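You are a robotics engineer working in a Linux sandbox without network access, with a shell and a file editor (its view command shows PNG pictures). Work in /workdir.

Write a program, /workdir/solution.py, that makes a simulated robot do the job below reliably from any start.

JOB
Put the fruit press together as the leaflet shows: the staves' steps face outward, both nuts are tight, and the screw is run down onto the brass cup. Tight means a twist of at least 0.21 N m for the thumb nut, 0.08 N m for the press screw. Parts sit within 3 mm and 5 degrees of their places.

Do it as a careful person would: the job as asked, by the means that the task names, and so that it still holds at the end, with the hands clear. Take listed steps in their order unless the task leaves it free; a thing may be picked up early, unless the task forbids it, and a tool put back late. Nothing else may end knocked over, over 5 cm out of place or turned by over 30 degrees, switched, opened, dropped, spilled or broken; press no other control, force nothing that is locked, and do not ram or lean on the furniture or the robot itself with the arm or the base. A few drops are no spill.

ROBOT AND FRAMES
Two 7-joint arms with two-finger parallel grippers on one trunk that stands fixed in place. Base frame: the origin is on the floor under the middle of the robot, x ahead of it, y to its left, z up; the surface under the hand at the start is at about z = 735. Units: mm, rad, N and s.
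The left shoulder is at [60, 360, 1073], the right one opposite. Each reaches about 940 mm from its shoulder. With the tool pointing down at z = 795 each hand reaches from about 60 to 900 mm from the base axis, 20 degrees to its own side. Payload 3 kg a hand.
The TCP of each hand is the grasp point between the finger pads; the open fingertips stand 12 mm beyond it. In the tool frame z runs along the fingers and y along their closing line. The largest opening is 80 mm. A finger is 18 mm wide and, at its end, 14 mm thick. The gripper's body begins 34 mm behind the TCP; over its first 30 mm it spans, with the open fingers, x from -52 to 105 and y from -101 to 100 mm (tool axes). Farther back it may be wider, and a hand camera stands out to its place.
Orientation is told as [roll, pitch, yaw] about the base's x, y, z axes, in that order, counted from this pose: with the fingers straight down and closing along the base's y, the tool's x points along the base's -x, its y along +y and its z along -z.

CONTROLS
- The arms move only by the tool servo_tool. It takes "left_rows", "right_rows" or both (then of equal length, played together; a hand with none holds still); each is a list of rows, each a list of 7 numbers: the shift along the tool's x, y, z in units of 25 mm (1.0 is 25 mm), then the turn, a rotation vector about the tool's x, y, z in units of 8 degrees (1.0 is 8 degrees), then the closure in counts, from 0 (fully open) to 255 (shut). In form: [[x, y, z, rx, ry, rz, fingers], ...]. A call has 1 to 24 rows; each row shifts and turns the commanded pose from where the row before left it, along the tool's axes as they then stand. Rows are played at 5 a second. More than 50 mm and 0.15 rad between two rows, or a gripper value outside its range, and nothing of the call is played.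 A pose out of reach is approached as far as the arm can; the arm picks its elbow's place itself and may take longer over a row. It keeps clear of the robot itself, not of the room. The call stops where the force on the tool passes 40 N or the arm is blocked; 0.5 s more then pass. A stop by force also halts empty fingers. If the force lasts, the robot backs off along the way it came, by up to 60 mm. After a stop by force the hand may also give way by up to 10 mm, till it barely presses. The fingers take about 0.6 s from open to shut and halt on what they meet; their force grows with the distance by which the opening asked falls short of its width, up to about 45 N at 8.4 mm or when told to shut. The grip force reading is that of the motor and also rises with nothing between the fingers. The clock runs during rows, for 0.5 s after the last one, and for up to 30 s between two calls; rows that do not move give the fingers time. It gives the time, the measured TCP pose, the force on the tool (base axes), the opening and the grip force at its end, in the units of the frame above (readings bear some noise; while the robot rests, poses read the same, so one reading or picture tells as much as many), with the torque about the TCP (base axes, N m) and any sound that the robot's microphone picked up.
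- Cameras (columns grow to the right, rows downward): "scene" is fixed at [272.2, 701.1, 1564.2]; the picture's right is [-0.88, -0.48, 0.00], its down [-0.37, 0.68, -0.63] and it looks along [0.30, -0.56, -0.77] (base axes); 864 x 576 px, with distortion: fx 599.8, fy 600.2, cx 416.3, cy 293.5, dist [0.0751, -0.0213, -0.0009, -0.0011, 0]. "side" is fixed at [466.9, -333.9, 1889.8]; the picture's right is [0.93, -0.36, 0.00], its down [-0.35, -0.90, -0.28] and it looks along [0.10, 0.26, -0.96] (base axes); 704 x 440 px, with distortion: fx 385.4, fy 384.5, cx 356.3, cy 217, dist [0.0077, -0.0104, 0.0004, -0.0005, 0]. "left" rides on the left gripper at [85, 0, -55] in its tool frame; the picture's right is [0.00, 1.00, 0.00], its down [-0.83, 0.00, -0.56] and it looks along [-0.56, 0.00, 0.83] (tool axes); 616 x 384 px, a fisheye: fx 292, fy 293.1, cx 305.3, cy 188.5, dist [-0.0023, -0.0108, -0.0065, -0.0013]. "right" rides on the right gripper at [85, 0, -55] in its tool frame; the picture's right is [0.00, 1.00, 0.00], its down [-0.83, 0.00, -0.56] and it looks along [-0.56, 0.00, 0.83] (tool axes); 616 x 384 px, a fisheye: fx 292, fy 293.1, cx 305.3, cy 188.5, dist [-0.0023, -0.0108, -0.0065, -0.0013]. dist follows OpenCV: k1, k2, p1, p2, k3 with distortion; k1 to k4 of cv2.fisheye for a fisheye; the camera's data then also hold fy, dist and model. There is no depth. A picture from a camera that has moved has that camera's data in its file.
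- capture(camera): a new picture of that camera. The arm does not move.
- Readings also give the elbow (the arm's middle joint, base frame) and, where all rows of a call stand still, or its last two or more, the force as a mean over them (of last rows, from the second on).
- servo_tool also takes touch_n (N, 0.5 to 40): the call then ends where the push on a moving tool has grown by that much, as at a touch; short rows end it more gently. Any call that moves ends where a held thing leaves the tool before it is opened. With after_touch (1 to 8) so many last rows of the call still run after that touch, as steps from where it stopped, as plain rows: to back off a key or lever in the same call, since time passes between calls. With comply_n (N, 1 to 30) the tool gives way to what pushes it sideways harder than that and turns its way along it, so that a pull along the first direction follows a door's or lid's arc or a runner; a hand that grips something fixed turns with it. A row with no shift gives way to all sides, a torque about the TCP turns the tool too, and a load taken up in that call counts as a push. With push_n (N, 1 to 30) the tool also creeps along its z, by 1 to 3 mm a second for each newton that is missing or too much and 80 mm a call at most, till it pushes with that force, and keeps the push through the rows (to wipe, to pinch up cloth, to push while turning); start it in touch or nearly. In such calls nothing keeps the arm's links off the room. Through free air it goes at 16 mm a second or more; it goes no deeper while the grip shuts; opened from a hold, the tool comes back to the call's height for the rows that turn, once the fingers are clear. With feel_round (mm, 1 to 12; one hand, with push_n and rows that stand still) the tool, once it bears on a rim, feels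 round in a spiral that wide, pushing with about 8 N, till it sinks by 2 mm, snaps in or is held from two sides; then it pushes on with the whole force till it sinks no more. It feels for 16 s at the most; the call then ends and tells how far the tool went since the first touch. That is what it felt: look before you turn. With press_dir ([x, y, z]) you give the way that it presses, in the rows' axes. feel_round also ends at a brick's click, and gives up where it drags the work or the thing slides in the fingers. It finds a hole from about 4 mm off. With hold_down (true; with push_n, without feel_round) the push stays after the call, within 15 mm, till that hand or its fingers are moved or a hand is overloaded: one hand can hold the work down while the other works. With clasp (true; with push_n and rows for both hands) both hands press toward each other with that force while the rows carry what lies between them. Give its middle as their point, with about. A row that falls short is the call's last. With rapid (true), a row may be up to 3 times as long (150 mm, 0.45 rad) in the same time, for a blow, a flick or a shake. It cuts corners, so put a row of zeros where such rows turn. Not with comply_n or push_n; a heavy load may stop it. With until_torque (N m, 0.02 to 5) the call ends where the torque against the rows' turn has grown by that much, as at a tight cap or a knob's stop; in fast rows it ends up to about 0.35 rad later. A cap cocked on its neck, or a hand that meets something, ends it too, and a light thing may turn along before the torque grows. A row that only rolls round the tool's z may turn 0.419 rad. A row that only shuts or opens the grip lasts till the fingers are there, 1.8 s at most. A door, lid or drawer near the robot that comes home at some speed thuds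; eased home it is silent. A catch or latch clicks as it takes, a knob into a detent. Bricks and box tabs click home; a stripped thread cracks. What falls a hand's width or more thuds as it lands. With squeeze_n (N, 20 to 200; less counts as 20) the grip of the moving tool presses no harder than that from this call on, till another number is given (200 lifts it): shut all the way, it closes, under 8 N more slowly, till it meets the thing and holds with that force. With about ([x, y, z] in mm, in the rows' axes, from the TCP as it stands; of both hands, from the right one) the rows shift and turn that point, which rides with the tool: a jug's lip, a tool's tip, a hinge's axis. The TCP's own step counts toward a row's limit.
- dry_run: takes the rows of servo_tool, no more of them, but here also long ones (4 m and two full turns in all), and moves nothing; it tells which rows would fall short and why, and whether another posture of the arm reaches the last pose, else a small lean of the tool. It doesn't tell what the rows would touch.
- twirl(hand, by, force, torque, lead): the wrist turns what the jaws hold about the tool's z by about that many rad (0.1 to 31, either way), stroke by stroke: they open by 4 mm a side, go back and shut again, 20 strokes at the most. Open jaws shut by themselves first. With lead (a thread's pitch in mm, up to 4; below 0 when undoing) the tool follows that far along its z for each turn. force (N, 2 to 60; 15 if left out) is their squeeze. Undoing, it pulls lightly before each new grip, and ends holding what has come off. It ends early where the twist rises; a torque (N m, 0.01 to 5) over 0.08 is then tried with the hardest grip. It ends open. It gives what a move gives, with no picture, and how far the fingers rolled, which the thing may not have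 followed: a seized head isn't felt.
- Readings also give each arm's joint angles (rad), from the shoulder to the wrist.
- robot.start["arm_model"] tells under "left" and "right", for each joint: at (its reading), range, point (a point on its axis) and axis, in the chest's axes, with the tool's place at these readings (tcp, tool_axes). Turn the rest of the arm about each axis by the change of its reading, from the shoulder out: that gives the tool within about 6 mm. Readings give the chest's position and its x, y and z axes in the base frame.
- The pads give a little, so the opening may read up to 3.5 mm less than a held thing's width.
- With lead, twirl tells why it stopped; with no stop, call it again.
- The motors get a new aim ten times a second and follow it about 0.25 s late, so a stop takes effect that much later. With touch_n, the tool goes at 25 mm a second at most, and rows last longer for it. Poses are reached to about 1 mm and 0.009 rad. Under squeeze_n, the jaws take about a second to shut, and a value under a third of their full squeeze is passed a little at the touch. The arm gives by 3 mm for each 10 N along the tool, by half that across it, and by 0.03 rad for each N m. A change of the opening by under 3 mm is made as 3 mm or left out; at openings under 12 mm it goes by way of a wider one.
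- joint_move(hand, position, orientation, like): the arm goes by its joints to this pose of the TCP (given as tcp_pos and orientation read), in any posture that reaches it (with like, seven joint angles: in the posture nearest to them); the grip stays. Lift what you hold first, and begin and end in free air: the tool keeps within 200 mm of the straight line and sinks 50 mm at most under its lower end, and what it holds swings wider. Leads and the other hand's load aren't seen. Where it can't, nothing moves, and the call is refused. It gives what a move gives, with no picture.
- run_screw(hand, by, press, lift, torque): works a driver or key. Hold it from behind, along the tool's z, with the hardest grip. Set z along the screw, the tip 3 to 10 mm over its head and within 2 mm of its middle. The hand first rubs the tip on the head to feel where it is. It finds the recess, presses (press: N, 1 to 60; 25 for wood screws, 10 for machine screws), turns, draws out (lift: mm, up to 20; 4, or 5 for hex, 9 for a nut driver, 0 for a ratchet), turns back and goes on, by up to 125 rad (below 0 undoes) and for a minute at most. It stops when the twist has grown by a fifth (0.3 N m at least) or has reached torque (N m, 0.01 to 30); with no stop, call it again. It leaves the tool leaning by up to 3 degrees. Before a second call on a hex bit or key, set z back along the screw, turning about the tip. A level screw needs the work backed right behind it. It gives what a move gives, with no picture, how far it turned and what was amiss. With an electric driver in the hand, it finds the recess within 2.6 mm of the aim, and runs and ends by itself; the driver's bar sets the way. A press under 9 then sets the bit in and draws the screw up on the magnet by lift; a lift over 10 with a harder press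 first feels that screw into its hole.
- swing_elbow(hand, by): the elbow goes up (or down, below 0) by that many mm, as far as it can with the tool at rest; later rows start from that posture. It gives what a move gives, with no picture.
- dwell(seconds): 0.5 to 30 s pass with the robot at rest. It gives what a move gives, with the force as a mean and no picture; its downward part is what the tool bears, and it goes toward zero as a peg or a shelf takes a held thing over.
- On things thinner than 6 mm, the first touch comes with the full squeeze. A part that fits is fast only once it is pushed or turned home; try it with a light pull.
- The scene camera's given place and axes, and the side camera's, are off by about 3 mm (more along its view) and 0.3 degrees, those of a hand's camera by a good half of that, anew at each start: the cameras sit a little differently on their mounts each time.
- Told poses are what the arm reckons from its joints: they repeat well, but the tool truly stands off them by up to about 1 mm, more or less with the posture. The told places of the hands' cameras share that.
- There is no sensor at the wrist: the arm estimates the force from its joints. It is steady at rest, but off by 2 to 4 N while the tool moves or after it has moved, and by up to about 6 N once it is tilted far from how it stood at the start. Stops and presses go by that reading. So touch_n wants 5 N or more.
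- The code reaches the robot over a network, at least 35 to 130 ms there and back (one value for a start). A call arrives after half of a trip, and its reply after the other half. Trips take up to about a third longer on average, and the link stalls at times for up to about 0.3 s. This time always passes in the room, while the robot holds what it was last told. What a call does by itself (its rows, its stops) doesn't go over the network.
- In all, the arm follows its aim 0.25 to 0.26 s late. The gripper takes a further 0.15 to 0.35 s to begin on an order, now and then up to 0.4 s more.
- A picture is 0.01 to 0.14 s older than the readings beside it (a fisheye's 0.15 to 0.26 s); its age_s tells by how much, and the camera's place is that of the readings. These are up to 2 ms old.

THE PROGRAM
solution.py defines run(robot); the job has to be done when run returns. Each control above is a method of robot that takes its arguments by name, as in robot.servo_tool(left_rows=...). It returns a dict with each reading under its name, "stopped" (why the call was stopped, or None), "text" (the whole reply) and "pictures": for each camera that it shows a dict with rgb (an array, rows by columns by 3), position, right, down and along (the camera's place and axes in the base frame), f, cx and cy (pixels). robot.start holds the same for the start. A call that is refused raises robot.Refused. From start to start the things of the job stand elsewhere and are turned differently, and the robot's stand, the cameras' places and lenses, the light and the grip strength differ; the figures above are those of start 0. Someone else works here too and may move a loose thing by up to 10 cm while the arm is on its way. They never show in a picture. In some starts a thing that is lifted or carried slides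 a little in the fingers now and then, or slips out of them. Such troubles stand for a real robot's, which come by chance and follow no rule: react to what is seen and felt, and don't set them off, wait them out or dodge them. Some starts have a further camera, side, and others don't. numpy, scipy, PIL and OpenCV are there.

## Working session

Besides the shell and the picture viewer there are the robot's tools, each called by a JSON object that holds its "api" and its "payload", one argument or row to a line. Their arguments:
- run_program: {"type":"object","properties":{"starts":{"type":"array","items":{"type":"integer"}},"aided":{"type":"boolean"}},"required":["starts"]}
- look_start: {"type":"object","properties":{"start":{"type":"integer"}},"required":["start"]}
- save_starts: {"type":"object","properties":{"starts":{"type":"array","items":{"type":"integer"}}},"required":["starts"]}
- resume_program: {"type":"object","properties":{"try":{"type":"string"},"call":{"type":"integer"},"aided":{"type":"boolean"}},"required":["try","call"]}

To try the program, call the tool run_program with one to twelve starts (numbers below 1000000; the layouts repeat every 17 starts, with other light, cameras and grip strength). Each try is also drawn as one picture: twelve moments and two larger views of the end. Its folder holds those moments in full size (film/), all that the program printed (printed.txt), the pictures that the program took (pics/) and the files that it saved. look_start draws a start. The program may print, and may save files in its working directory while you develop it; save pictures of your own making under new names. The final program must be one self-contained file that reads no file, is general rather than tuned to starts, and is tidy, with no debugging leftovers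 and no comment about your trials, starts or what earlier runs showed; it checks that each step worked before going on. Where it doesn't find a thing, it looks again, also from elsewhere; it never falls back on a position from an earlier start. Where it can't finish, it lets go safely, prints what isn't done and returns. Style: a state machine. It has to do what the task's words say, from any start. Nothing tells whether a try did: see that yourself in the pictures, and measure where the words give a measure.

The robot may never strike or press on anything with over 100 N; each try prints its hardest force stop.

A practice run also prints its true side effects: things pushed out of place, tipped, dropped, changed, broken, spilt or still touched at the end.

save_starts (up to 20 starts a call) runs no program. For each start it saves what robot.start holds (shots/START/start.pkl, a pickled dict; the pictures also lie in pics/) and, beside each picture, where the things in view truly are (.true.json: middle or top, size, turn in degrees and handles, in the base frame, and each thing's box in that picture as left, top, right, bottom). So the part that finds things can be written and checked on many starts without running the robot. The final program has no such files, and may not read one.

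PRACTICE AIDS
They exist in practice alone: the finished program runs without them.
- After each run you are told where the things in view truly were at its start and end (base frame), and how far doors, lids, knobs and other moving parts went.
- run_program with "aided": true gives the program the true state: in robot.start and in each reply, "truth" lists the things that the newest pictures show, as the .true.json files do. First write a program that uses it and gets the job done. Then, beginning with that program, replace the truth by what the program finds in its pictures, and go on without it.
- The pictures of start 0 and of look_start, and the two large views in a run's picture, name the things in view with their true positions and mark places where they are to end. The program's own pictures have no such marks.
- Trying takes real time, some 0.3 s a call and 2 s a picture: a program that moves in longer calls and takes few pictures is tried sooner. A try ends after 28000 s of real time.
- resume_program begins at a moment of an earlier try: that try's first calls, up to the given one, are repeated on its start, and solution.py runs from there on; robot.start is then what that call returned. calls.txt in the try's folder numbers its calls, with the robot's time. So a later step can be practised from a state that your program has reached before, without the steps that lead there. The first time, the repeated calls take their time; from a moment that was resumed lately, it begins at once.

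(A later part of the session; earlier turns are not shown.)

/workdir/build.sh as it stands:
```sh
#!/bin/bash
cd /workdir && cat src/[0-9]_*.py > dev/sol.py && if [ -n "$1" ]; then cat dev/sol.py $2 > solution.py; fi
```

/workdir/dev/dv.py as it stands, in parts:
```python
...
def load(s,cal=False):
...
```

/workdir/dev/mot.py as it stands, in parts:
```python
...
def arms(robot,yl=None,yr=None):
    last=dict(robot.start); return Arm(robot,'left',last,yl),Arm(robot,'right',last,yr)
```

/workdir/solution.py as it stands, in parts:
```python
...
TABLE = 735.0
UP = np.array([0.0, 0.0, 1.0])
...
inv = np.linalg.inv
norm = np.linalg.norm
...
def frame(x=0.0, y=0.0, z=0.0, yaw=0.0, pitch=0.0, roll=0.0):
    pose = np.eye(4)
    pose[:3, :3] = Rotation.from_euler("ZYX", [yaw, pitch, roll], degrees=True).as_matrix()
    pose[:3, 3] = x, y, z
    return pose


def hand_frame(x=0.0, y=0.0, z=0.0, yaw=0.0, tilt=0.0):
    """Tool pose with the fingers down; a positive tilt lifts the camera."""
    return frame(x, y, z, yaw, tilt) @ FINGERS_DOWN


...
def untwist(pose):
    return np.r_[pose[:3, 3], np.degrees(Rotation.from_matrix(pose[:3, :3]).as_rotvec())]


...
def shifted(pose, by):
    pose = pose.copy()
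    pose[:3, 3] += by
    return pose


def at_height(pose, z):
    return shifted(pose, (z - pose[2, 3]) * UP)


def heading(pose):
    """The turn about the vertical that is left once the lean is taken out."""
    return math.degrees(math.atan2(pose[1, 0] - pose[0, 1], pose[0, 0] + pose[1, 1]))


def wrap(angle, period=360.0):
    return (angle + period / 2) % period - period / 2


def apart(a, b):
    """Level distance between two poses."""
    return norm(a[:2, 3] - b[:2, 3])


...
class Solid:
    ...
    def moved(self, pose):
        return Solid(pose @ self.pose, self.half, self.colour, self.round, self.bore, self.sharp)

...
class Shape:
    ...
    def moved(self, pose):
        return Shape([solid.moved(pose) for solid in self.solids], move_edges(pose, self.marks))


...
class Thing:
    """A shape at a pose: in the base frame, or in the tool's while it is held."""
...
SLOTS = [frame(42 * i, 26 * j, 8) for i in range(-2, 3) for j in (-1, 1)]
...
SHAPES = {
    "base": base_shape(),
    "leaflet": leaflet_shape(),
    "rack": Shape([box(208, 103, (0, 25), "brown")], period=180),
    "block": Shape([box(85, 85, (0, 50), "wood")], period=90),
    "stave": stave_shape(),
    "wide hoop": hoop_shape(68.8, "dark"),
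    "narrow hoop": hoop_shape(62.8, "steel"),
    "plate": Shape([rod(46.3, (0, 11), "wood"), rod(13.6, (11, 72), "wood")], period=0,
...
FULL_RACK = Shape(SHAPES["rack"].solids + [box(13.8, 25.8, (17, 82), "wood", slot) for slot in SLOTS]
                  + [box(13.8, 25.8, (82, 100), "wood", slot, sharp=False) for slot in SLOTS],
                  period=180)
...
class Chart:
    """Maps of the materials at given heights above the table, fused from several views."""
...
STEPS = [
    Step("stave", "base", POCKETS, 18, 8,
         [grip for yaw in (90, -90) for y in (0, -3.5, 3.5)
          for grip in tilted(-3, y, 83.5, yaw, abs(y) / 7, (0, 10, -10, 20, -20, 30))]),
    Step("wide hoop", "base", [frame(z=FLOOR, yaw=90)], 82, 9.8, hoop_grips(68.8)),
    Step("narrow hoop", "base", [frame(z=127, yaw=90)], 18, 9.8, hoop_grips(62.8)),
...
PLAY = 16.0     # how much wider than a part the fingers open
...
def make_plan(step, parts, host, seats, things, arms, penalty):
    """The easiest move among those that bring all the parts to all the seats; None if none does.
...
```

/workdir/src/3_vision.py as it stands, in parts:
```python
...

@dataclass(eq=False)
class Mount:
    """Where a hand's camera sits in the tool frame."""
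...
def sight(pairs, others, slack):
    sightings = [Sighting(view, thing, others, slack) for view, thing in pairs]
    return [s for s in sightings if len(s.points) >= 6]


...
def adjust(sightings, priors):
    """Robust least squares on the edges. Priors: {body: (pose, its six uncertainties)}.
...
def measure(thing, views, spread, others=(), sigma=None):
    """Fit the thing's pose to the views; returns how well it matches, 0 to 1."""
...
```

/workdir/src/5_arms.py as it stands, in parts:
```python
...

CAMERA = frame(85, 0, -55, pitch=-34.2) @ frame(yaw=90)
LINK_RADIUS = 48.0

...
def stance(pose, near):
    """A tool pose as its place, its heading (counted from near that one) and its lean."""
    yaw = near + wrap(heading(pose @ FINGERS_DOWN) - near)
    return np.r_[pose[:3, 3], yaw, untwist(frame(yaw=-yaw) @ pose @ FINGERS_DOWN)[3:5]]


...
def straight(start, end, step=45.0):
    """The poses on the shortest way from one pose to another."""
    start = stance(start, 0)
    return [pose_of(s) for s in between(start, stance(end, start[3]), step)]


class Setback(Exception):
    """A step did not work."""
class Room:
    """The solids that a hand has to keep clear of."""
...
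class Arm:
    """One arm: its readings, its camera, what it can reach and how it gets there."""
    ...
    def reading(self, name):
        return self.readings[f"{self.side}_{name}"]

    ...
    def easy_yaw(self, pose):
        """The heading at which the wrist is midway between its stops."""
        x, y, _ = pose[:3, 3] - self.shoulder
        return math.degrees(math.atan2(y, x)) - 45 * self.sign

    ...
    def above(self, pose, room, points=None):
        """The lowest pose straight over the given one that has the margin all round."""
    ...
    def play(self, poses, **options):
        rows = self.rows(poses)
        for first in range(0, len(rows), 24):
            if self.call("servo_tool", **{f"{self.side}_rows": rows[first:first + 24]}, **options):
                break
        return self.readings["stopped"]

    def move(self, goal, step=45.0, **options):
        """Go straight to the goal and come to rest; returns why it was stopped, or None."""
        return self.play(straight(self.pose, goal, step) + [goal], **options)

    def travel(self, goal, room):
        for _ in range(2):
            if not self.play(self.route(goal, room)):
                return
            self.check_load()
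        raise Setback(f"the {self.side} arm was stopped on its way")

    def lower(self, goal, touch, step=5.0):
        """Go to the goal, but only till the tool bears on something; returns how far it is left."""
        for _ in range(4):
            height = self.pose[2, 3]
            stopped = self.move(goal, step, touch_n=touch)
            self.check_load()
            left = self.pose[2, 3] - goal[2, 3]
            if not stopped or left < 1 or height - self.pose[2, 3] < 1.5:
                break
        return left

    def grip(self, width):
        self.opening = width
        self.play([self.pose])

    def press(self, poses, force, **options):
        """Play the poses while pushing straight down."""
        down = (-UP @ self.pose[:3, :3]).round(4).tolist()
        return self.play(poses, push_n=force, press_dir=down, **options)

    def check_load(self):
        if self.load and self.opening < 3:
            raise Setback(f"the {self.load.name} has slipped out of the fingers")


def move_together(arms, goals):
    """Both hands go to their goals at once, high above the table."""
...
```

```bash
cd /workdir; python3 - <<'E'
p='src/5_arms.py'; s=open(p).read()
old=s[s.index("    def lower("):s.index("    def grip(")]
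new='''    def lower(self, goal, touch, beyond=0.0):
        """Go down to the goal, or so far beyond, till the tool bears on something.

        Returns how high above the goal it is left.
        """
        end = shifted(goal, -beyond * UP)
        for _ in range(4):
            over = at_height(goal, self.pose[2, 3])
            poses = straight(self.pose, over, 5) + straight(over, end, 3 if beyond else 5) + [end]
            stopped = self.play(poses, touch_n=touch)
            self.check_load()
            left = self.pose[2, 3] - goal[2, 3]
            if not stopped or left < 1.5 or over[2, 3] - self.pose[2, 3] < 1.5:
                break
        return left

'''
s=s.replace(old,new)
s=s.replace('''    def check_load(self):''','''    def rolls(self, angle, step):
        """The poses that turn the tool clockwise about its own axis."""
        count = math.ceil(abs(angle) / step)
        return [self.pose @ frame(yaw=angle * (k + 1) / count) for k in range(count)]

    def feel_twist(self, angle):
        """Turn a little and come to rest; returns the twist against it, in N m."""
        poses = self.rolls(angle, angle)
        self.play(poses * 2)
        return self.reading("ft_torque")[2]

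    def check_load(self):''')
open(p,'w').write(s)
p='src/3_vision.py'; s=open(p).read()
s=s.rstrip('\n')+'''


def calibrate(mount, views, base=None):
    """Fit the camera's mount to the finger pads in its views, and to the base if given."""
    pairs = [(view, view.fingers) for view in views]
    priors = {mount: (CAMERA, (2, 2, 2.5, 0.15, 0.15, 0.15))}
    if base is None:
        search(sight(pairs, [], 8), mount, (6, 6, 7, 0, 0, 0))
    else:
        measure(base, views, (4, 4, 4, 0, 0, 3))
        pairs += [(view, base) for view in views]
        priors[base] = base.pose, (9, 9, 9, 0, 0, 9)
        priors.update({view: (view.pose, (0.3, 0.3, 0.3, 0.06, 0.06, 0.06)) for view in views})
    return [adjust(sight(pairs, [], 2), priors) for _ in range(2)][-1]


'''
s=s.replace('''@dataclass(eq=False)
class Mount:''','''CAMERA = frame(85, 0, -55, pitch=-34.2) @ frame(yaw=90)     # as built, in the tool frame


@dataclass(eq=False)
class Mount:''')
open(p,'w').write(s)
p='src/5_arms.py'; s=open(p).read()
s=s.replace("CAMERA = frame(85, 0, -55, pitch=-34.2) @ frame(yaw=90)\n","")
open(p,'w').write(s)
E
cat > src/7_machine.py <<'E'
# ---------------------------------------------------------------- the state machine

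class State(Enum):
    SURVEY = auto()         # look the table over
    CALIBRATE = auto()      # fit each hand's camera on the base
    CHOOSE = auto()         # plan the next move
    REACH = auto()          # go above the part and measure it
    GRASP = auto()
    CARRY = auto()
    ALIGN = auto()          # measure the part in the fingers and the place that takes it
    INSERT = auto()
    TIGHTEN = auto()        # a nut
    DRIVE = auto()          # the screw
    RELEASE = auto()        # let go and check
    RECOVER = auto()        # after a step that did not work
    SEARCH = auto()         # for a thing that is not where it was
    INSPECT = auto()
    GIVE_UP = auto()
    DONE = auto()


INVENTORY = {"base": 1, "leaflet": 1, "rack": 1, "screw": 1, "beam": 1, "wide hoop": 1,
             "narrow hoop": 1, "plate": 1, "cup": 1, "nut": 2}
LOOKOUTS = [(660, 140, 1110, 10), (440, 140, 1130, 15),     # x, sideways, z and tilt
            (440, -140, 1130, 15), (660, -140, 1110, 10)]
SEEN = 0.25             # the least match that counts as seeing a thing
NUT_PITCH = 1.25
SCREW_PITCH = 4.0
TIGHT = 0.3             # N m, for the nuts and the screw


class Assembly:
    def __init__(self, robot):
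        self.robot = robot
        readings = dict(robot.start)
        self.arms = [Arm(robot, side, readings) for side in ("left", "right")]
        self.things = []        # all that stands on the table
        self.fitted = []        # the parts that are in their places
        self.started = None     # a nut or the screw that sits on its thread
        self.overview = []
        self.plan = None
        self.lost = None
        self.surveys = 0
        self.setbacks = 0       # since the last part was fitted
        self.failures = Counter()

    def run(self):
        state = State.SURVEY
        while state is not State.DONE:
            try:
                state = getattr(self, state.name.lower())()
            except (Setback, self.robot.Refused) as trouble:
                print(f"{state.name}: {trouble}")
                self.setbacks += 1
                if state is State.GIVE_UP:
                    return
                state = State.RECOVER if self.setbacks < 9 else State.GIVE_UP

    # What is known

    def named(self, name):
        return [thing for thing in self.things if thing.name == name]

    def room(self):
        return Room(self.things)

    def open_steps(self):
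        """The leaflet's steps that are still to do, each with its free seats."""
        steps = []
        for step in STEPS:
            taken = [part.pose for part in self.fitted if part.name == step.name]
            seats = [seat for seat in step.seats if not any(
                apart(self.named(step.host)[0].pose @ seat, pose) < 15 for pose in taken)]
            if seats:
                steps.append(replace(step, seats=seats))
        return steps

    def locate(self, thing, views, spread, sigma=None):
        """Measure a thing, and keep the result if it is seen; returns the match."""
        before = thing.pose
        others = [t for t in self.things + [arm.load for arm in self.arms] if t and t is not thing]
        match = measure(thing, views, spread, others, sigma)
        if match < SEEN:
            thing.pose = before
        elif thing.name == "base":
            for part in self.fitted:
                part.pose = thing.pose @ inv(before) @ part.pose
        return match

    def locate_standing(self, thing, views, reach):
        """Measure a thing that stands within that reach of where it is thought to be."""
        spread = (reach, reach, 0, 0, 0, reach if thing.shape.period else 0)
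        if thing.name != "stave":
            return self.locate(thing, views, spread)
        rated = []
        for pose in (thing.pose, thing.pose @ frame(yaw=180)):
            thing.pose = pose
            rated.append((self.locate(thing, views, np.minimum(spread, 3)), thing.pose))
        match, thing.pose = max(rated, key=lambda entry: entry[0])
        return match

    def find(self, chart, name, count):
        shape = FULL_RACK if name == "rack" else SHAPES[name]
        turns = np.arange(-60, 61, 2) if name == "leaflet" else None
        for thing in chart.find(name, self.things, count, shape, turns):
            thing.shape = SHAPES[name]
            self.things.append(thing)
            if name == "rack":
                self.things += [Thing("stave", SHAPES["stave"], thing.pose @ slot) for slot in SLOTS]
            if name == "screw":
                self.things.append(Thing("block", SHAPES["block"], thing.pose))

    def make_way(self, arm=None):
        """Park the arms other than that one."""
        for other in self.arms:
            rest = hand_frame(400, 560 * other.sign, 1130)
            if other is not arm and apart(other.pose, rest) > 20:
                other.travel(rest, self.room())

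    # The states

    def survey(self):
        """Each further round looks from other places."""
        back, aside = 70 * self.surveys, 15 * self.surveys * (-1) ** self.surveys
        for x, y, z, tilt in LOOKOUTS:
            move_together(self.arms, [hand_frame(x - back / 2, y + 290 * arm.sign, z, aside, tilt)
                                      for arm in self.arms])
            self.overview += [arm.look() for arm in self.arms]
        self.surveys += 1
        for arm in self.arms:
            calibrate(arm.mount, [view for view in self.overview if view.mount is arm.mount])
        chart = Chart(self.overview)
        for name, count in INVENTORY.items():
            if len(self.named(name)) < count:
                self.find(chart, name, count - len(self.named(name)))
        missing = [name for name, count in INVENTORY.items() if len(self.named(name)) < count]
        if not missing:
            return State.CALIBRATE
        print("Not seen:", ", ".join(missing))
        return State.SURVEY if self.surveys < 3 else State.GIVE_UP

    def calibrate(self):
        base, = self.named("base")
        for arm in reversed(self.arms):
            self.make_way(arm)
            views = [view for view in self.overview if view.mount is arm.mount]
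            toward = frame(*base.pose[:2, 3], TABLE, arm.easy_yaw(base.pose) + 45 * arm.sign)
            for turn, opening in ((-75 * arm.sign, 50), (75 * arm.sign, 28)):
                arm.opening = opening
                lookout = toward @ frame(-90, yaw=turn) @ hand_frame(-60, 0, 253)
                arm.travel(arm.above(lookout, self.room()), self.room())
                views.append(arm.look())
            calibrate(arm.mount, views, base)
        for thing in self.things[1:]:
            self.locate_standing(thing, self.overview, 8 if thing.name == "block" else 3)
        return State.CHOOSE

    def choose(self):
        steps = self.open_steps()
        if not steps:
            return State.INSPECT
        step = steps[0]
        host, = self.named(step.host)
        parts = [part for part in self.named(step.name) if part not in self.fitted]
        if self.started:
            parts = [self.started]
            step = replace(step, seats=[inv(host.pose) @ self.started.pose],
                           grips=[grip for grip in step.grips if grip.upright])
        busy = self.plan.arm if self.plan else self.arms[0]
        plan = make_plan(step, parts, host, self.things, self.arms,
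                         lambda arm, grip: 3 * self.failures[arm, grip] + 1.5 * (arm is not busy))
        if plan is None:
            print(f"No hand can bring the {step.name} to its place")
            return State.GIVE_UP
        self.plan = plan
        return State.REACH

    def reach(self):
        plan, arm, part = self.plan, self.plan.arm, self.plan.part
        self.make_way(arm)
        arm.opening = plan.step.width + PLAY
        planned = part.pose @ plan.grip.approach
        arm.travel(arm.above(shifted(planned, 45 * UP), self.room()), self.room())
        if self.locate_standing(part, [arm.look()], 6) < SEEN:
            return self.lose(part)
        change = untwist(inv(planned) @ part.pose @ plan.grip.approach)
        if norm(change[:3]) > 5 or norm(change[3:]) > 20:
            raise Setback(f"the {part.name} stands otherwise than planned")
        return State.GRASP

    def grasp(self):
        plan, arm, part = self.plan, self.plan.arm, self.plan.part
        before = part.pose
        left = arm.lower(part.pose @ plan.grip.approach, touch=8)
        if self.locate_standing(part, [arm.look()], 3) < SEEN:
            return self.lose(part)
        if left > 4 or apart(before, part.pose) > 3:
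            raise Setback(f"the fingers did not get round the {part.name}")
        arm.grip(0)
        if abs(arm.opening - plan.step.width) > 4:
            raise Setback(f"the fingers did not close on the {part.name}")
        self.things.remove(part)
        arm.load = Thing(part.name, part.shape.moved(inv(plan.grip.pose)), np.eye(4), held=True)
        return self.screwing() if part is self.started else State.CARRY

    def seated_pose(self):
        """The tool's pose once the part that it holds is in its seat."""
        return self.plan.target @ self.plan.grip.pose @ inv(self.plan.arm.load.pose)

    def held_pose(self):
        return self.plan.arm.pose @ self.plan.arm.load.pose @ inv(self.plan.grip.pose)

    def carry(self):
        arm = self.plan.arm
        arm.move(shifted(arm.pose, 24 * UP), step=8)
        arm.check_load()
        over = shifted(self.seated_pose(), (self.plan.step.depth + 8) * UP)
        arm.travel(arm.above(over, self.room()), self.room())
        return State.ALIGN

    def align(self):
        plan, arm = self.plan, self.plan.arm
        views = [arm.look()]
        if self.locate(arm.load, views, (3, 0.5, 3, 1, 3, 1), (1.5, 0.3, 1, 0.6, 1.5, 0.6)) < SEEN:
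            raise Setback(f"the {plan.part.name} is not seen in the fingers")
        if self.locate(plan.host, views, (2, 2, 1, 0, 0, 1), (0.8, 0.8, 0.5, 0, 0, 0.5)) < SEEN:
            return self.lose(plan.host)
        return State.INSERT

    def insert(self):
        arm, step, goal = self.plan.arm, self.plan.step, self.seated_pose()
        left = arm.lower(shifted(goal, (step.depth + 4) * UP), touch=10)
        if left < 3:
            left = arm.lower(goal, touch=6, beyond=4)
            if 2 < left < step.depth + 4:
                arm.press([arm.pose] * 2, 8, feel_round=3)
                arm.check_load()
            if arm.pose[2, 3] - goal[2, 3] < 2:
                if step.thread:
                    self.started = self.plan.part
                return self.screwing() if step.thread and self.plan.grip.upright else State.RELEASE
        raise Setback(f"the {step.name} did not go in")

    def screwing(self):
        return State.TIGHTEN if self.plan.part.name == "nut" else State.DRIVE

    def wring(self, free):
        """Turn on in small steps till the twist, less that of the free wrist, shows it tight."""
        twists = []
        while len(twists) < 10 and self.plan.arm.wound > -150:
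            twists.append(self.plan.arm.feel_twist(2.5) - free)
            if len(twists) > 1 and min(twists[-2:]) > TIGHT or twists[-1] > 2 * TIGHT:
                print(f"The {self.plan.part.name} is tight: {twists[-1]:.2f} N m")
                self.started = None
                return True
        return False

    def tighten(self):
        arm = self.plan.arm
        for _ in range(6):
            if not arm.call("twirl", hand=arm.side, by=31, lead=NUT_PITCH, torque=TIGHT):
                continue
            if arm.wound < -90:
                arm.play(arm.rolls(-90, 20))
            free = np.mean([arm.feel_twist(2.5) for _ in range(4)][1:])
            arm.grip(0)
            if self.wring(free):
                return State.RELEASE
        raise Setback("the nut does not come tight")

    def drive(self):
        """Half a turn at a time; the fingers go back over the top of the bar."""
        plan, arm = self.plan, self.plan.arm
        cup_top = plan.host.pose[2, 3] + STEPS[-1].seats[0][2, 3] - plan.step.thread
        if arm.wound < 60:
            arm.press(arm.rolls(arm.wound - 90, 15), 4)
        free = np.mean([arm.feel_twist(2.5) for _ in range(4)][1:])
        tip = self.held_pose()[2, 3]
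        for _ in range(18):
            start, grip = arm.pose, inv(self.held_pose()) @ arm.pose
            while arm.wound > -85:
                near = tip - cup_top < 4
                stopped = arm.press(arm.rolls(min(arm.wound + 90, 96 if near else 200),
                                              4 if near else 15), 4, until_torque=0.25)
                if stopped and self.wring(free):
                    return State.RELEASE
            turned = (heading(start @ inv(arm.pose)) - 30) % 360 + 30
            tip -= SCREW_PITCH * turned / 360
            screw = at_height(self.held_pose(), tip)
            arm.grip(plan.step.width + 10)
            again = screw @ frame(yaw=180) @ grip
            arm.move(shifted(arm.pose, 24 * UP))
            arm.play(arm.rolls(-180, 20))
            arm.lower(again, touch=8)
            arm.grip(0)
            if abs(arm.opening - plan.step.width) > 4:
                break
        raise Setback("the screw does not come down onto the cup")

    def let_go(self):
        plan, arm = self.plan, self.plan.arm
        plan.part.pose = self.held_pose()
        self.things.append(plan.part)
        arm.load = None
        arm.grip(plan.step.width + PLAY)
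        self.rise(arm)

    def rise(self, arm):
        top = arm.above(shifted(arm.pose, 45 * UP), self.room())
        start = shifted(arm.pose, 16 * UP)
        arm.play(straight(arm.pose, start, 8) + straight(start, top) + [top] * 2)

    def release(self):
        plan, part = self.plan, self.plan.part
        self.let_go()
        target = plan.target
        if plan.step.thread and not self.started:
            original, = (step for step in STEPS if step.name == part.name)
            target = at_height(target, plan.host.pose[2, 3] + original.seats[0][2, 3]
                               - plan.step.thread)
        part.pose = frame(*part.pose[:2, 3], target[2, 3], heading(part.pose))
        if self.locate(part, [plan.arm.look()], (3, 3, 3, 2, 2, 3), (1, 1, 1, 1, 1, 2)) < SEEN:
            return self.lose(part)
        off = untwist(inv(target) @ part.pose)
        turned = abs(wrap(off[5], part.shape.period)) if not plan.step.thread and part.shape.period else 0
        if norm(off[:3]) > 3 or turned > 4:
            raise Setback(f"the {part.name} does not sit in its place")
        if not self.started:
            self.fitted.append(part)
            self.setbacks = 0
        return State.CHOOSE

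    def lose(self, thing):
        self.lost = thing
        raise Setback(f"the {thing.name} is not where it was")

    def recover(self):
        if self.plan is None:
            return State.GIVE_UP
        plan, arm = self.plan, self.plan.arm
        if arm.load and arm.opening < 3:
            self.lost, plan.part.pose = plan.part, self.held_pose()
            arm.load = None
        if arm.load and not self.started:
            return State.SEARCH if self.lost else State.CARRY
        if arm.load:
            self.let_go()
        else:
            arm.grip(max(arm.opening, plan.step.width + PLAY))
            self.rise(arm)
        self.failures[arm, plan.grip] += not self.lost
        return State.SEARCH if self.lost else State.CHOOSE

    def search(self):
        thing, arm = self.lost, self.plan.arm
        if thing in self.things:
            self.things.remove(thing)
        if not arm.load:
            arm.opening = 80
        x, y, _ = thing.pose[:3, 3]
        toward = frame(x, y, TABLE, arm.easy_yaw(thing.pose) + 45 * arm.sign)
        views = []
        for turn in (0, 60, -60):
            lookout = toward @ frame(-60, yaw=turn) @ hand_frame(-40, 0, 300, 0, 10)
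            arm.travel(arm.above(lookout, self.room()), self.room())
            views.append(arm.look())
        chart = Chart(views, (x - 220, x + 220), (y - 220, y + 220))
        for found in chart.find(thing.name, self.things):
            thing.pose, self.lost = found.pose, None
            self.things.append(thing)
            print(f"Found the {thing.name} again")
            return State.CARRY if arm.load else State.CHOOSE
        return State.GIVE_UP

    def inspect(self):
        self.make_way()
        print("The press is put together")
        return State.DONE

    def give_up(self):
        print("Not done:", ", ".join(step.name for step in self.open_steps()))
        self.make_way()
        return State.DONE


def run(robot):
    Assembly(robot).run()
E
cat > dev/dbg.py <<'E'


# ---- debug tail
import pickle, time as _time, traceback
np.set_printoptions(precision=2, suppress=True, linewidth=250)
_log = open('log.txt', 'w', buffering=1); _shots = []; _events = []
def L(*a): print(*a, file=_log)
_n = [0]
_call = Arm.call
def call(self, control, **a):
    r = _call(self, control, **a); rd = self.readings; _n[0] += 1
    rows = a.get(self.side + '_rows'); o = {k: v for k, v in a.items() if not k.endswith('_rows') and k not in ('hand', 'press_dir')}
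    extra = [l[:110] for l in rd['text'].split('\n') if not l.startswith(('left', 'right', 'time', 'chest', 'stops so'))]
    s = stance(self.pose, self.easy_yaw(self.pose) + self.wound)
    L('  #%d t%.0f %s %s%s' % (_n[0], rd['time'], self.side[0], len(rows) if rows else control, o or ''), s.round(1), 'F', self.reading('wrist_force'), 'Tz', self.reading('ft_torque')[2], 'w', self.opening, extra or '')
    return r
Arm.call = call
_look = Arm.look
def look(self):
    v = _look(self); _n[0] += 1; v.n = _n[0]; v.side = self.side; v.w = self.opening; L('  #%d look' % _n[0]); return v
Arm.look = look
_locate = Assembly.locate
def locate(self, thing, views, spread, sigma=None):
    b = thing.pose; m = _locate(self, thing, views, spread, sigma)
    if len(views) < 4:
        L('    %s%s m%.2f' % (thing.name, '(held)' * thing.held, m), untwist(inv(b) @ thing.pose), '->', untwist(thing.pose) if thing.held else np.r_[thing.pose[:3, 3], heading(thing.pose)].round(1))
        ld = [a.load for a in self.arms if a.load]
        _events.append(dict(n=[v.n for v in views], side=views[0].side, w=views[0].w, pose=views[0].pose, mount=views[0].mount.pose, name=thing.name, held=thing.held, before=b, after=thing.pose, m=m,
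            grip=self.plan.grip.pose if self.plan else None, load=(ld[0].name, ld[0].pose) if ld else None, things=[(t.name, t.pose) for t in self.things if t is not thing]))
    return m
Assembly.locate = locate
def _wrap(name):
    f = getattr(Assembly, name)
    def g(self):
        L(name.upper(), 'cpu %.0f' % _time.process_time())
        try: r = f(self)
        except Setback as e: L('  !!!', e); raise
        if name == 'choose' and r is State.REACH:
            p = self.plan; L('=====', p.part.name, p.arm.side, 'grip', stance(p.grip.pose, 0).round(1), p.grip.roll, 'seat', untwist(p.seat).round(0))
        if name == 'calibrate':
            for a in self.arms: L('  mount', untwist(inv(CAMERA) @ a.mount.pose))
            for t in self.things: L('  ', t.name, np.r_[t.pose[:3, 3], heading(t.pose)].round(1))
        return r
    setattr(Assembly, name, g)
for _s in State:
    if _s is not State.DONE: _wrap(_s.name.lower())
def run(robot):
    A = Assembly(robot)
    try: A.run()
    except Exception: traceback.print_exc(); L(traceback.format_exc())
    pickle.dump(dict(events=_events, things=[(t.name, t.pose) for t in A.things], mounts={a.side: a.mount.pose for a in A.arms}), open('events.pkl', 'wb'))
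    print('time', A.arms[0].readings['time'], 'cpu', round(_time.process_time()))
E
./build.sh 1 dev/dbg.py; python3 -m pyflakes solution.py 2>&1 | head; python3 -c "import ast;ast.parse(open('solution.py').read())"
```

```text
python3.13: No module named pyflakes
```

```bash
cd /workdir && wc -l src/*.py dev/dbg.py && cat build.sh && cat src/1_geometry.py src/2_shapes.py
```

```text
  223 src/1_geometry.py
  104 src/2_shapes.py
  209 src/3_vision.py
  131 src/4_survey.py
  265 src/5_arms.py
  124 src/6_plans.py
  387 src/7_machine.py
   52 dev/dbg.py
 1495 total
#!/bin/bash
cd /workdir && cat src/[0-9]_*.py > dev/sol.py && if [ -n "$1" ]; then cat dev/sol.py $2 > solution.py; fi
"""Put the fruit press together.

The hand cameras survey the table and are calibrated on the press base. A state
machine then fetches the parts in the leaflet's order, measures each one before
the grasp and again in the fingers, sets it in its place by touch and checks
it. Last it tightens the nuts and runs the screw down onto the cup.

Lengths are in mm, angles in degrees, poses are 4 x 4 matrices.
"""
import itertools
import math
from collections import Counter
from dataclasses import dataclass, field, replace
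from enum import Enum, auto

import cv2
import numpy as np
from scipy.optimize import linear_sum_assignment
from scipy.spatial.transform import Rotation

TABLE = 735.0
UP = np.array([0.0, 0.0, 1.0])
FINGERS_DOWN = np.diag([-1.0, 1.0, -1.0, 1.0])
inv = np.linalg.inv
norm = np.linalg.norm


# ---------------------------------------------------------------- geometry

def frame(x=0.0, y=0.0, z=0.0, yaw=0.0, pitch=0.0, roll=0.0):
    pose = np.eye(4)
    pose[:3, :3] = Rotation.from_euler("ZYX", [yaw, pitch, roll], degrees=True).as_matrix()
    pose[:3, 3] = x, y, z
    return pose


def hand_frame(x=0.0, y=0.0, z=0.0, yaw=0.0, tilt=0.0):
    """Tool pose with the fingers down; a positive tilt lifts the camera."""
    return frame(x, y, z, yaw, tilt) @ FINGERS_DOWN


def twist(six):
    """Pose of a shift and a rotation vector."""
    pose = np.eye(4)
    pose[:3, :3] = cv2.Rodrigues(np.radians(np.asarray(six[3:], float)))[0]
    pose[:3, 3] = six[:3]
    return pose


def untwist(pose):
    return np.r_[pose[:3, 3], np.degrees(Rotation.from_matrix(pose[:3, :3]).as_rotvec())]


def apply(pose, points):
    return points @ pose[:3, :3].T + pose[:3, 3]


def shifted(pose, by):
    pose = pose.copy()
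    pose[:3, 3] += by
    return pose


def at_height(pose, z):
    return shifted(pose, (z - pose[2, 3]) * UP)


def heading(pose):
    """The turn about the vertical that is left once the lean is taken out."""
    return math.degrees(math.atan2(pose[1, 0] - pose[0, 1], pose[0, 0] + pose[1, 1]))


def wrap(angle, period=360.0):
    return (angle + period / 2) % period - period / 2


def apart(a, b):
    """Level distance between two poses."""
    return norm(a[:2, 3] - b[:2, 3])


@dataclass
class Solid:
    """A box, or a rod along its own z that may have a bore."""
    pose: np.ndarray
    half: np.ndarray
    colour: str = ""
    round: bool = False
    bore: float = 0.0
    sharp: bool = True      # whether its edges are used for measuring

    def moved(self, pose):
        return Solid(pose @ self.pose, self.half, self.colour, self.round, self.bore, self.sharp)

    def distance(self, points):
        """Signed distance of the points from the surface."""
        p = np.abs((points - self.pose[:3, 3]) @ self.pose[:3, :3])
        if self.round:
            r = np.hypot(p[..., 0], p[..., 1])
            a = b = np.maximum(r - self.half[0], self.bore - r if self.bore else -np.inf)
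            b = np.minimum(b, 0)
        else:
            a, b = p[..., 0] - self.half[0], p[..., 1] - self.half[1]
        c = p[..., 2] - self.half[2]
        outside = np.sqrt(sum(np.maximum(v, 0) ** 2 for v in (a, b, c)))
        return outside + np.minimum(np.maximum(np.maximum(a, b), c), 0)

    def hides(self, points, eye, grow):
        """Whether the solid, grown by so much, lies between each point and the eye."""
        start = (points - self.pose[:3, 3]) @ self.pose[:3, :3]
        ray = (eye - points) @ self.pose[:3, :3]
        length = norm(ray, axis=1)
        ray = ray / length[:, None] + 1e-9
        half = self.half + grow
        a, b = (-half - start) / ray, (half - start) / ray
        enter = np.maximum(np.minimum(a, b).max(axis=1), 0)
        leave = np.minimum(np.maximum(a, b).min(axis=1), length)
        if not self.round:
            return leave - enter > 0.3
        level = (ray[:, :2] ** 2).sum(axis=1)
        nearest = -(start[:, :2] * ray[:, :2]).sum(axis=1) / level
        miss = ((start[:, :2] + nearest[:, None] * ray[:, :2]) ** 2).sum(axis=1)

        def chord(radius):
            span = np.sqrt(np.maximum(max(radius, 0) ** 2 - miss, 0) / level)
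            return np.maximum(np.minimum(leave, nearest + span)
                              - np.maximum(enter, nearest - span), 0)

        return chord(half[0]) - (chord(self.bore - grow) if self.bore else 0) > 0.3

    def edges(self, eye):
        """Samples of the rims, corners and outline, as seen from the eye."""
        x, y, z = self.half
        if self.round:
            rims = [circle(r, h) for r in (x, self.bore) if r for h in (-z, z)]
            ex, ey, _ = apply(inv(self.pose), eye)
            if math.hypot(ex, ey) > x:
                spread = math.acos(x / math.hypot(ex, ey))
                for angle in math.atan2(ey, ex) + np.array([-spread, spread]):
                    foot = x * math.cos(angle), x * math.sin(angle)
                    rims.append(line((*foot, -z), (*foot, z)))
            return move_edges(self.pose, np.vstack(rims))
        corners = list(itertools.product((-x, x), (-y, y), (-z, z)))
        return move_edges(self.pose, np.vstack([
            line(a, b) for a, b in itertools.combinations(corners, 2)
            if np.count_nonzero(np.subtract(a, b)) == 1]))


def box(x, y, z, colour="", at=np.eye(4), sharp=True):
    """A box between the pairs of bounds; a single number stands for a centred size."""
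    bounds = np.array([(-v / 2, v / 2) if np.isscalar(v) else v for v in (x, y, z)], float)
    return Solid(at @ frame(*bounds.mean(axis=1)), np.ptp(bounds, axis=1) / 2, colour, sharp=sharp)


def rod(radius, z, colour="", at=np.eye(4), bore=0.0, sharp=True):
    half = np.array([radius, radius, abs(z[1] - z[0]) / 2])
    return Solid(at @ frame(z=(z[0] + z[1]) / 2), half, colour, True, bore, sharp)


def surface(solids, pitch):
    """Points all over the solids, about so far apart."""
    points = []
    for solid in solids:
        axes = (np.linspace(-h, h, math.ceil(2 * h / pitch) + 1) for h in solid.half)
        grid = np.stack(np.meshgrid(*axes), axis=-1).reshape(-1, 3)
        grid = grid[(np.abs(grid) > solid.half - 1e-6).any(axis=1)]
        if solid.round:
            radius = norm(grid[:, :2], axis=1, keepdims=True) + 1e-9
            grid[:, :2] *= np.clip(radius, solid.bore, solid.half[0]) / radius
        points.append(apply(solid.pose, grid))
    return np.vstack(points)


# An edge sample is a point, a direction and a sign: +1 where the picture is
# brighter on the edge's left, -1 on its right, 0 where that is not known.

def line(a, b, sign=0, pitch=2.5):
    a, b = np.array(a, float), np.array(b, float)
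    length = norm(b - a)
    count = int(np.clip(length / pitch, 2, 24))
    trim = min(0.3, 1.8 / length)
    along = np.linspace(trim, 1 - trim, count)[:, None]
    return np.hstack([a + along * (b - a), np.tile([*(b - a) / length, sign], (count, 1))])


def outline(corners, sign=0, pitch=2.5):
    return np.vstack([line(a, b, sign, pitch) for a, b in zip(corners, corners[1:])])


def circle(radius, z, sign=0):
    angle = np.linspace(0, 2 * math.pi, int(np.clip(radius * 2.5, 16, 72)), endpoint=False)
    c, s, one = np.cos(angle), np.sin(angle), np.ones_like(angle)
    return np.stack([radius * c, radius * s, z * one, -s, c, 0 * one, sign * one], axis=1)


def move_edges(pose, edges):
    return np.hstack([apply(pose, edges[:, :3]), edges[:, 3:6] @ pose[:3, :3].T, edges[:, 6:]])


@dataclass
class Shape:
    """Solids and further edges, about an origin under the middle."""
    solids: list
    marks: np.ndarray = field(default_factory=lambda: np.zeros((0, 7)))
    period: float = 360.0       # the turn that leaves it alike; 0 for a round thing
    alone: bool = False         # whether bare table is to be seen all round it

    def moved(self, pose):
        return Shape([solid.moved(pose) for solid in self.solids], move_edges(pose, self.marks))


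@dataclass(eq=False)
class Thing:
    """A shape at a pose: in the base frame, or in the tool's while it is held."""
    name: str
    shape: Shape
    pose: np.ndarray
    held: bool = False

    def solids(self):
        return [solid.moved(self.pose) for solid in self.shape.solids]


# ---------------------------------------------------------------- the things

POST = 98.0             # from the base's axis, along its x; the spout points along its -y
RING = 56.0             # the pockets' distance from the axis
FLOOR = 63.0            # heights above the table: the basket's floor
SHOULDER = 172.0        # and the posts' shoulders
POCKETS = [frame(yaw=18 + 36 * k) @ frame(x=RING, z=45) for k in range(10)]
SLOTS = [frame(42 * i, 26 * j, 8) for i in range(-2, 3) for j in (-1, 1)]
LEVEL_X = frame(pitch=90)


def base_shape():
    solids = [rod(117.7, (45, 60.9), "red", bore=113.7, sharp=False),
              rod(116, (25, 45), "red", sharp=False),
              rod(70, (45, FLOOR), "red", sharp=False),
              box(36, (-138, -116), (38, 55), "red", sharp=False)]
    for x in (-POST, POST):
        solids += [rod(7.2, (45, SHOULDER), at=frame(x)), rod(3.9, (SHOULDER, 204), at=frame(x))]
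    mouth = outline([(7.3 * a, 13.3 * b, FLOOR - 45)
                     for a, b in ((-1, -1), (1, -1), (1, 1), (-1, 1), (-1, -1))], -1, 4)
    marks = [move_edges(pocket, mouth) for pocket in POCKETS]
    return Shape(solids, np.vstack([*marks, circle(117.7, 60.9), circle(113.7, 60.9)]))


def leaflet_shape():
    board = frame(pitch=30)
    drawings = [rod(radius, (-0.5, 0), "print", board @ frame(0, y, z) @ LEVEL_X, sharp=False)
                for y, z, radius in ((-125, 52, 31), (26, 50, 27), (151, 215, 20))]
    return Shape([box((0, 5), 420, (8, 307), at=board),
                  box((0, 165), 420, (0, 5), sharp=False),
                  box((50, 130), 280, (0, 85), sharp=False), *drawings])


def stave_shape():
    """The step faces +x; the tongue is chamfered on that side."""
    profile = [(-7, 82), (-7, 100), (-2, 100), (1, 94), (1, 82)]
    marks = [outline([(x, y, z) for x, z in profile]) for y in (-12.9, 12.9)]
    marks += [line((x, -13, z), (x, 13, z)) for x, z in profile[1:]]
    return Shape([box(13.8, 25.8, (0, 82), "wood"),
                  box((-7, 1), 25.8, (82, 94), "wood", sharp=False),
                  box((-7, -2), 25.8, (94, 100), "wood", sharp=False)], np.vstack(marks))


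def hoop_shape(radius, colour):
    lugs = [box((radius, radius + 16), 9.8, (0, 16), colour, frame(yaw=a)) for a in (0, 180)]
    return Shape([rod(radius, (0, 16), colour, bore=radius - 3), *lugs], period=180, alone=True)


def beam_shape():
    holes = [move_edges(frame(x), circle(4.4, 17, -1)) for x in (-POST, POST)]
    return Shape([box(228, 29.8, (0, 17), "red"), rod(13.5, (17, 25.5), "brass", bore=7.7)],
                 np.vstack(holes), period=180, alone=True)


def nut_shape():
    angle = np.radians(np.arange(0, 360, 5))
    rim = (15.6 + 0.6 * np.cos(12 * angle))[:, None] * np.c_[np.cos(angle), np.sin(angle)]
    along = np.roll(rim, -1, axis=0) - np.roll(rim, 1, axis=0)
    along /= norm(along, axis=1)[:, None]
    rims = [np.c_[rim, np.full(len(rim), z), along, np.zeros((len(rim), 2))] for z in (0.5, 14)]
    return Shape([rod(15.3, (0, 14), "dark", sharp=False)],
                 np.vstack([*rims, circle(5, 14, -1)]), period=30, alone=True)


def screw_shape():
    bar = frame(z=107) @ LEVEL_X
    return Shape([rod(5.6, (0, 97)), rod(11.8, (97, 116), "steel"), rod(4.7, (-26, 26), at=bar),
                  rod(7.7, (26, 45), "dark", bar), rod(7.7, (-45, -26), "dark", bar)], period=180)


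SHAPES = {
    "base": base_shape(),
    "leaflet": leaflet_shape(),
    "rack": Shape([box(208, 103, (0, 25), "brown")], period=180),
    "block": Shape([box(85, 85, (0, 50), "wood")], period=90),
    "stave": stave_shape(),
    "wide hoop": hoop_shape(68.8, "dark"),
    "narrow hoop": hoop_shape(62.8, "steel"),
    "plate": Shape([rod(46.3, (0, 11), "wood"), rod(13.6, (11, 72), "wood")], period=0,
                   alone=True),
    "cup": Shape([rod(17.8, (0, 17), "brass")], period=0, alone=True),
    "beam": beam_shape(),
    "nut": nut_shape(),
    "screw": screw_shape(),
}
FULL_RACK = Shape(SHAPES["rack"].solids + [box(13.8, 25.8, (17, 82), "wood", slot) for slot in SLOTS]
                  + [box(13.8, 25.8, (82, 100), "wood", slot, sharp=False) for slot in SLOTS],
                  period=180)


def finger_shape(opening):
    """The fingers in the tool frame, with the edges of their dark pads."""
    solids, marks = [], []
    for side in (1, -1):
        inner, front, back = (side * (opening / 2 + d) for d in (0, 9.35, 8.0))
        solids += [box(18, sorted((inner, inner + side * 14)), (-6, 9.5), sharp=False),
                   box(20, sorted((back, inner + side * 25)), (-36, -4), sharp=False)]
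        marks += [outline([(8.84, inner + side, 9.3), (8.84, front, 9.3), (8.84, front, -6)],
                          side, 1.3),
                  outline([(8.84, back, -6), (-7.9, back, -6), (-7.9, inner + side, -6)],
                          side, 1.3)]
    return Shape(solids, np.vstack(marks))
```

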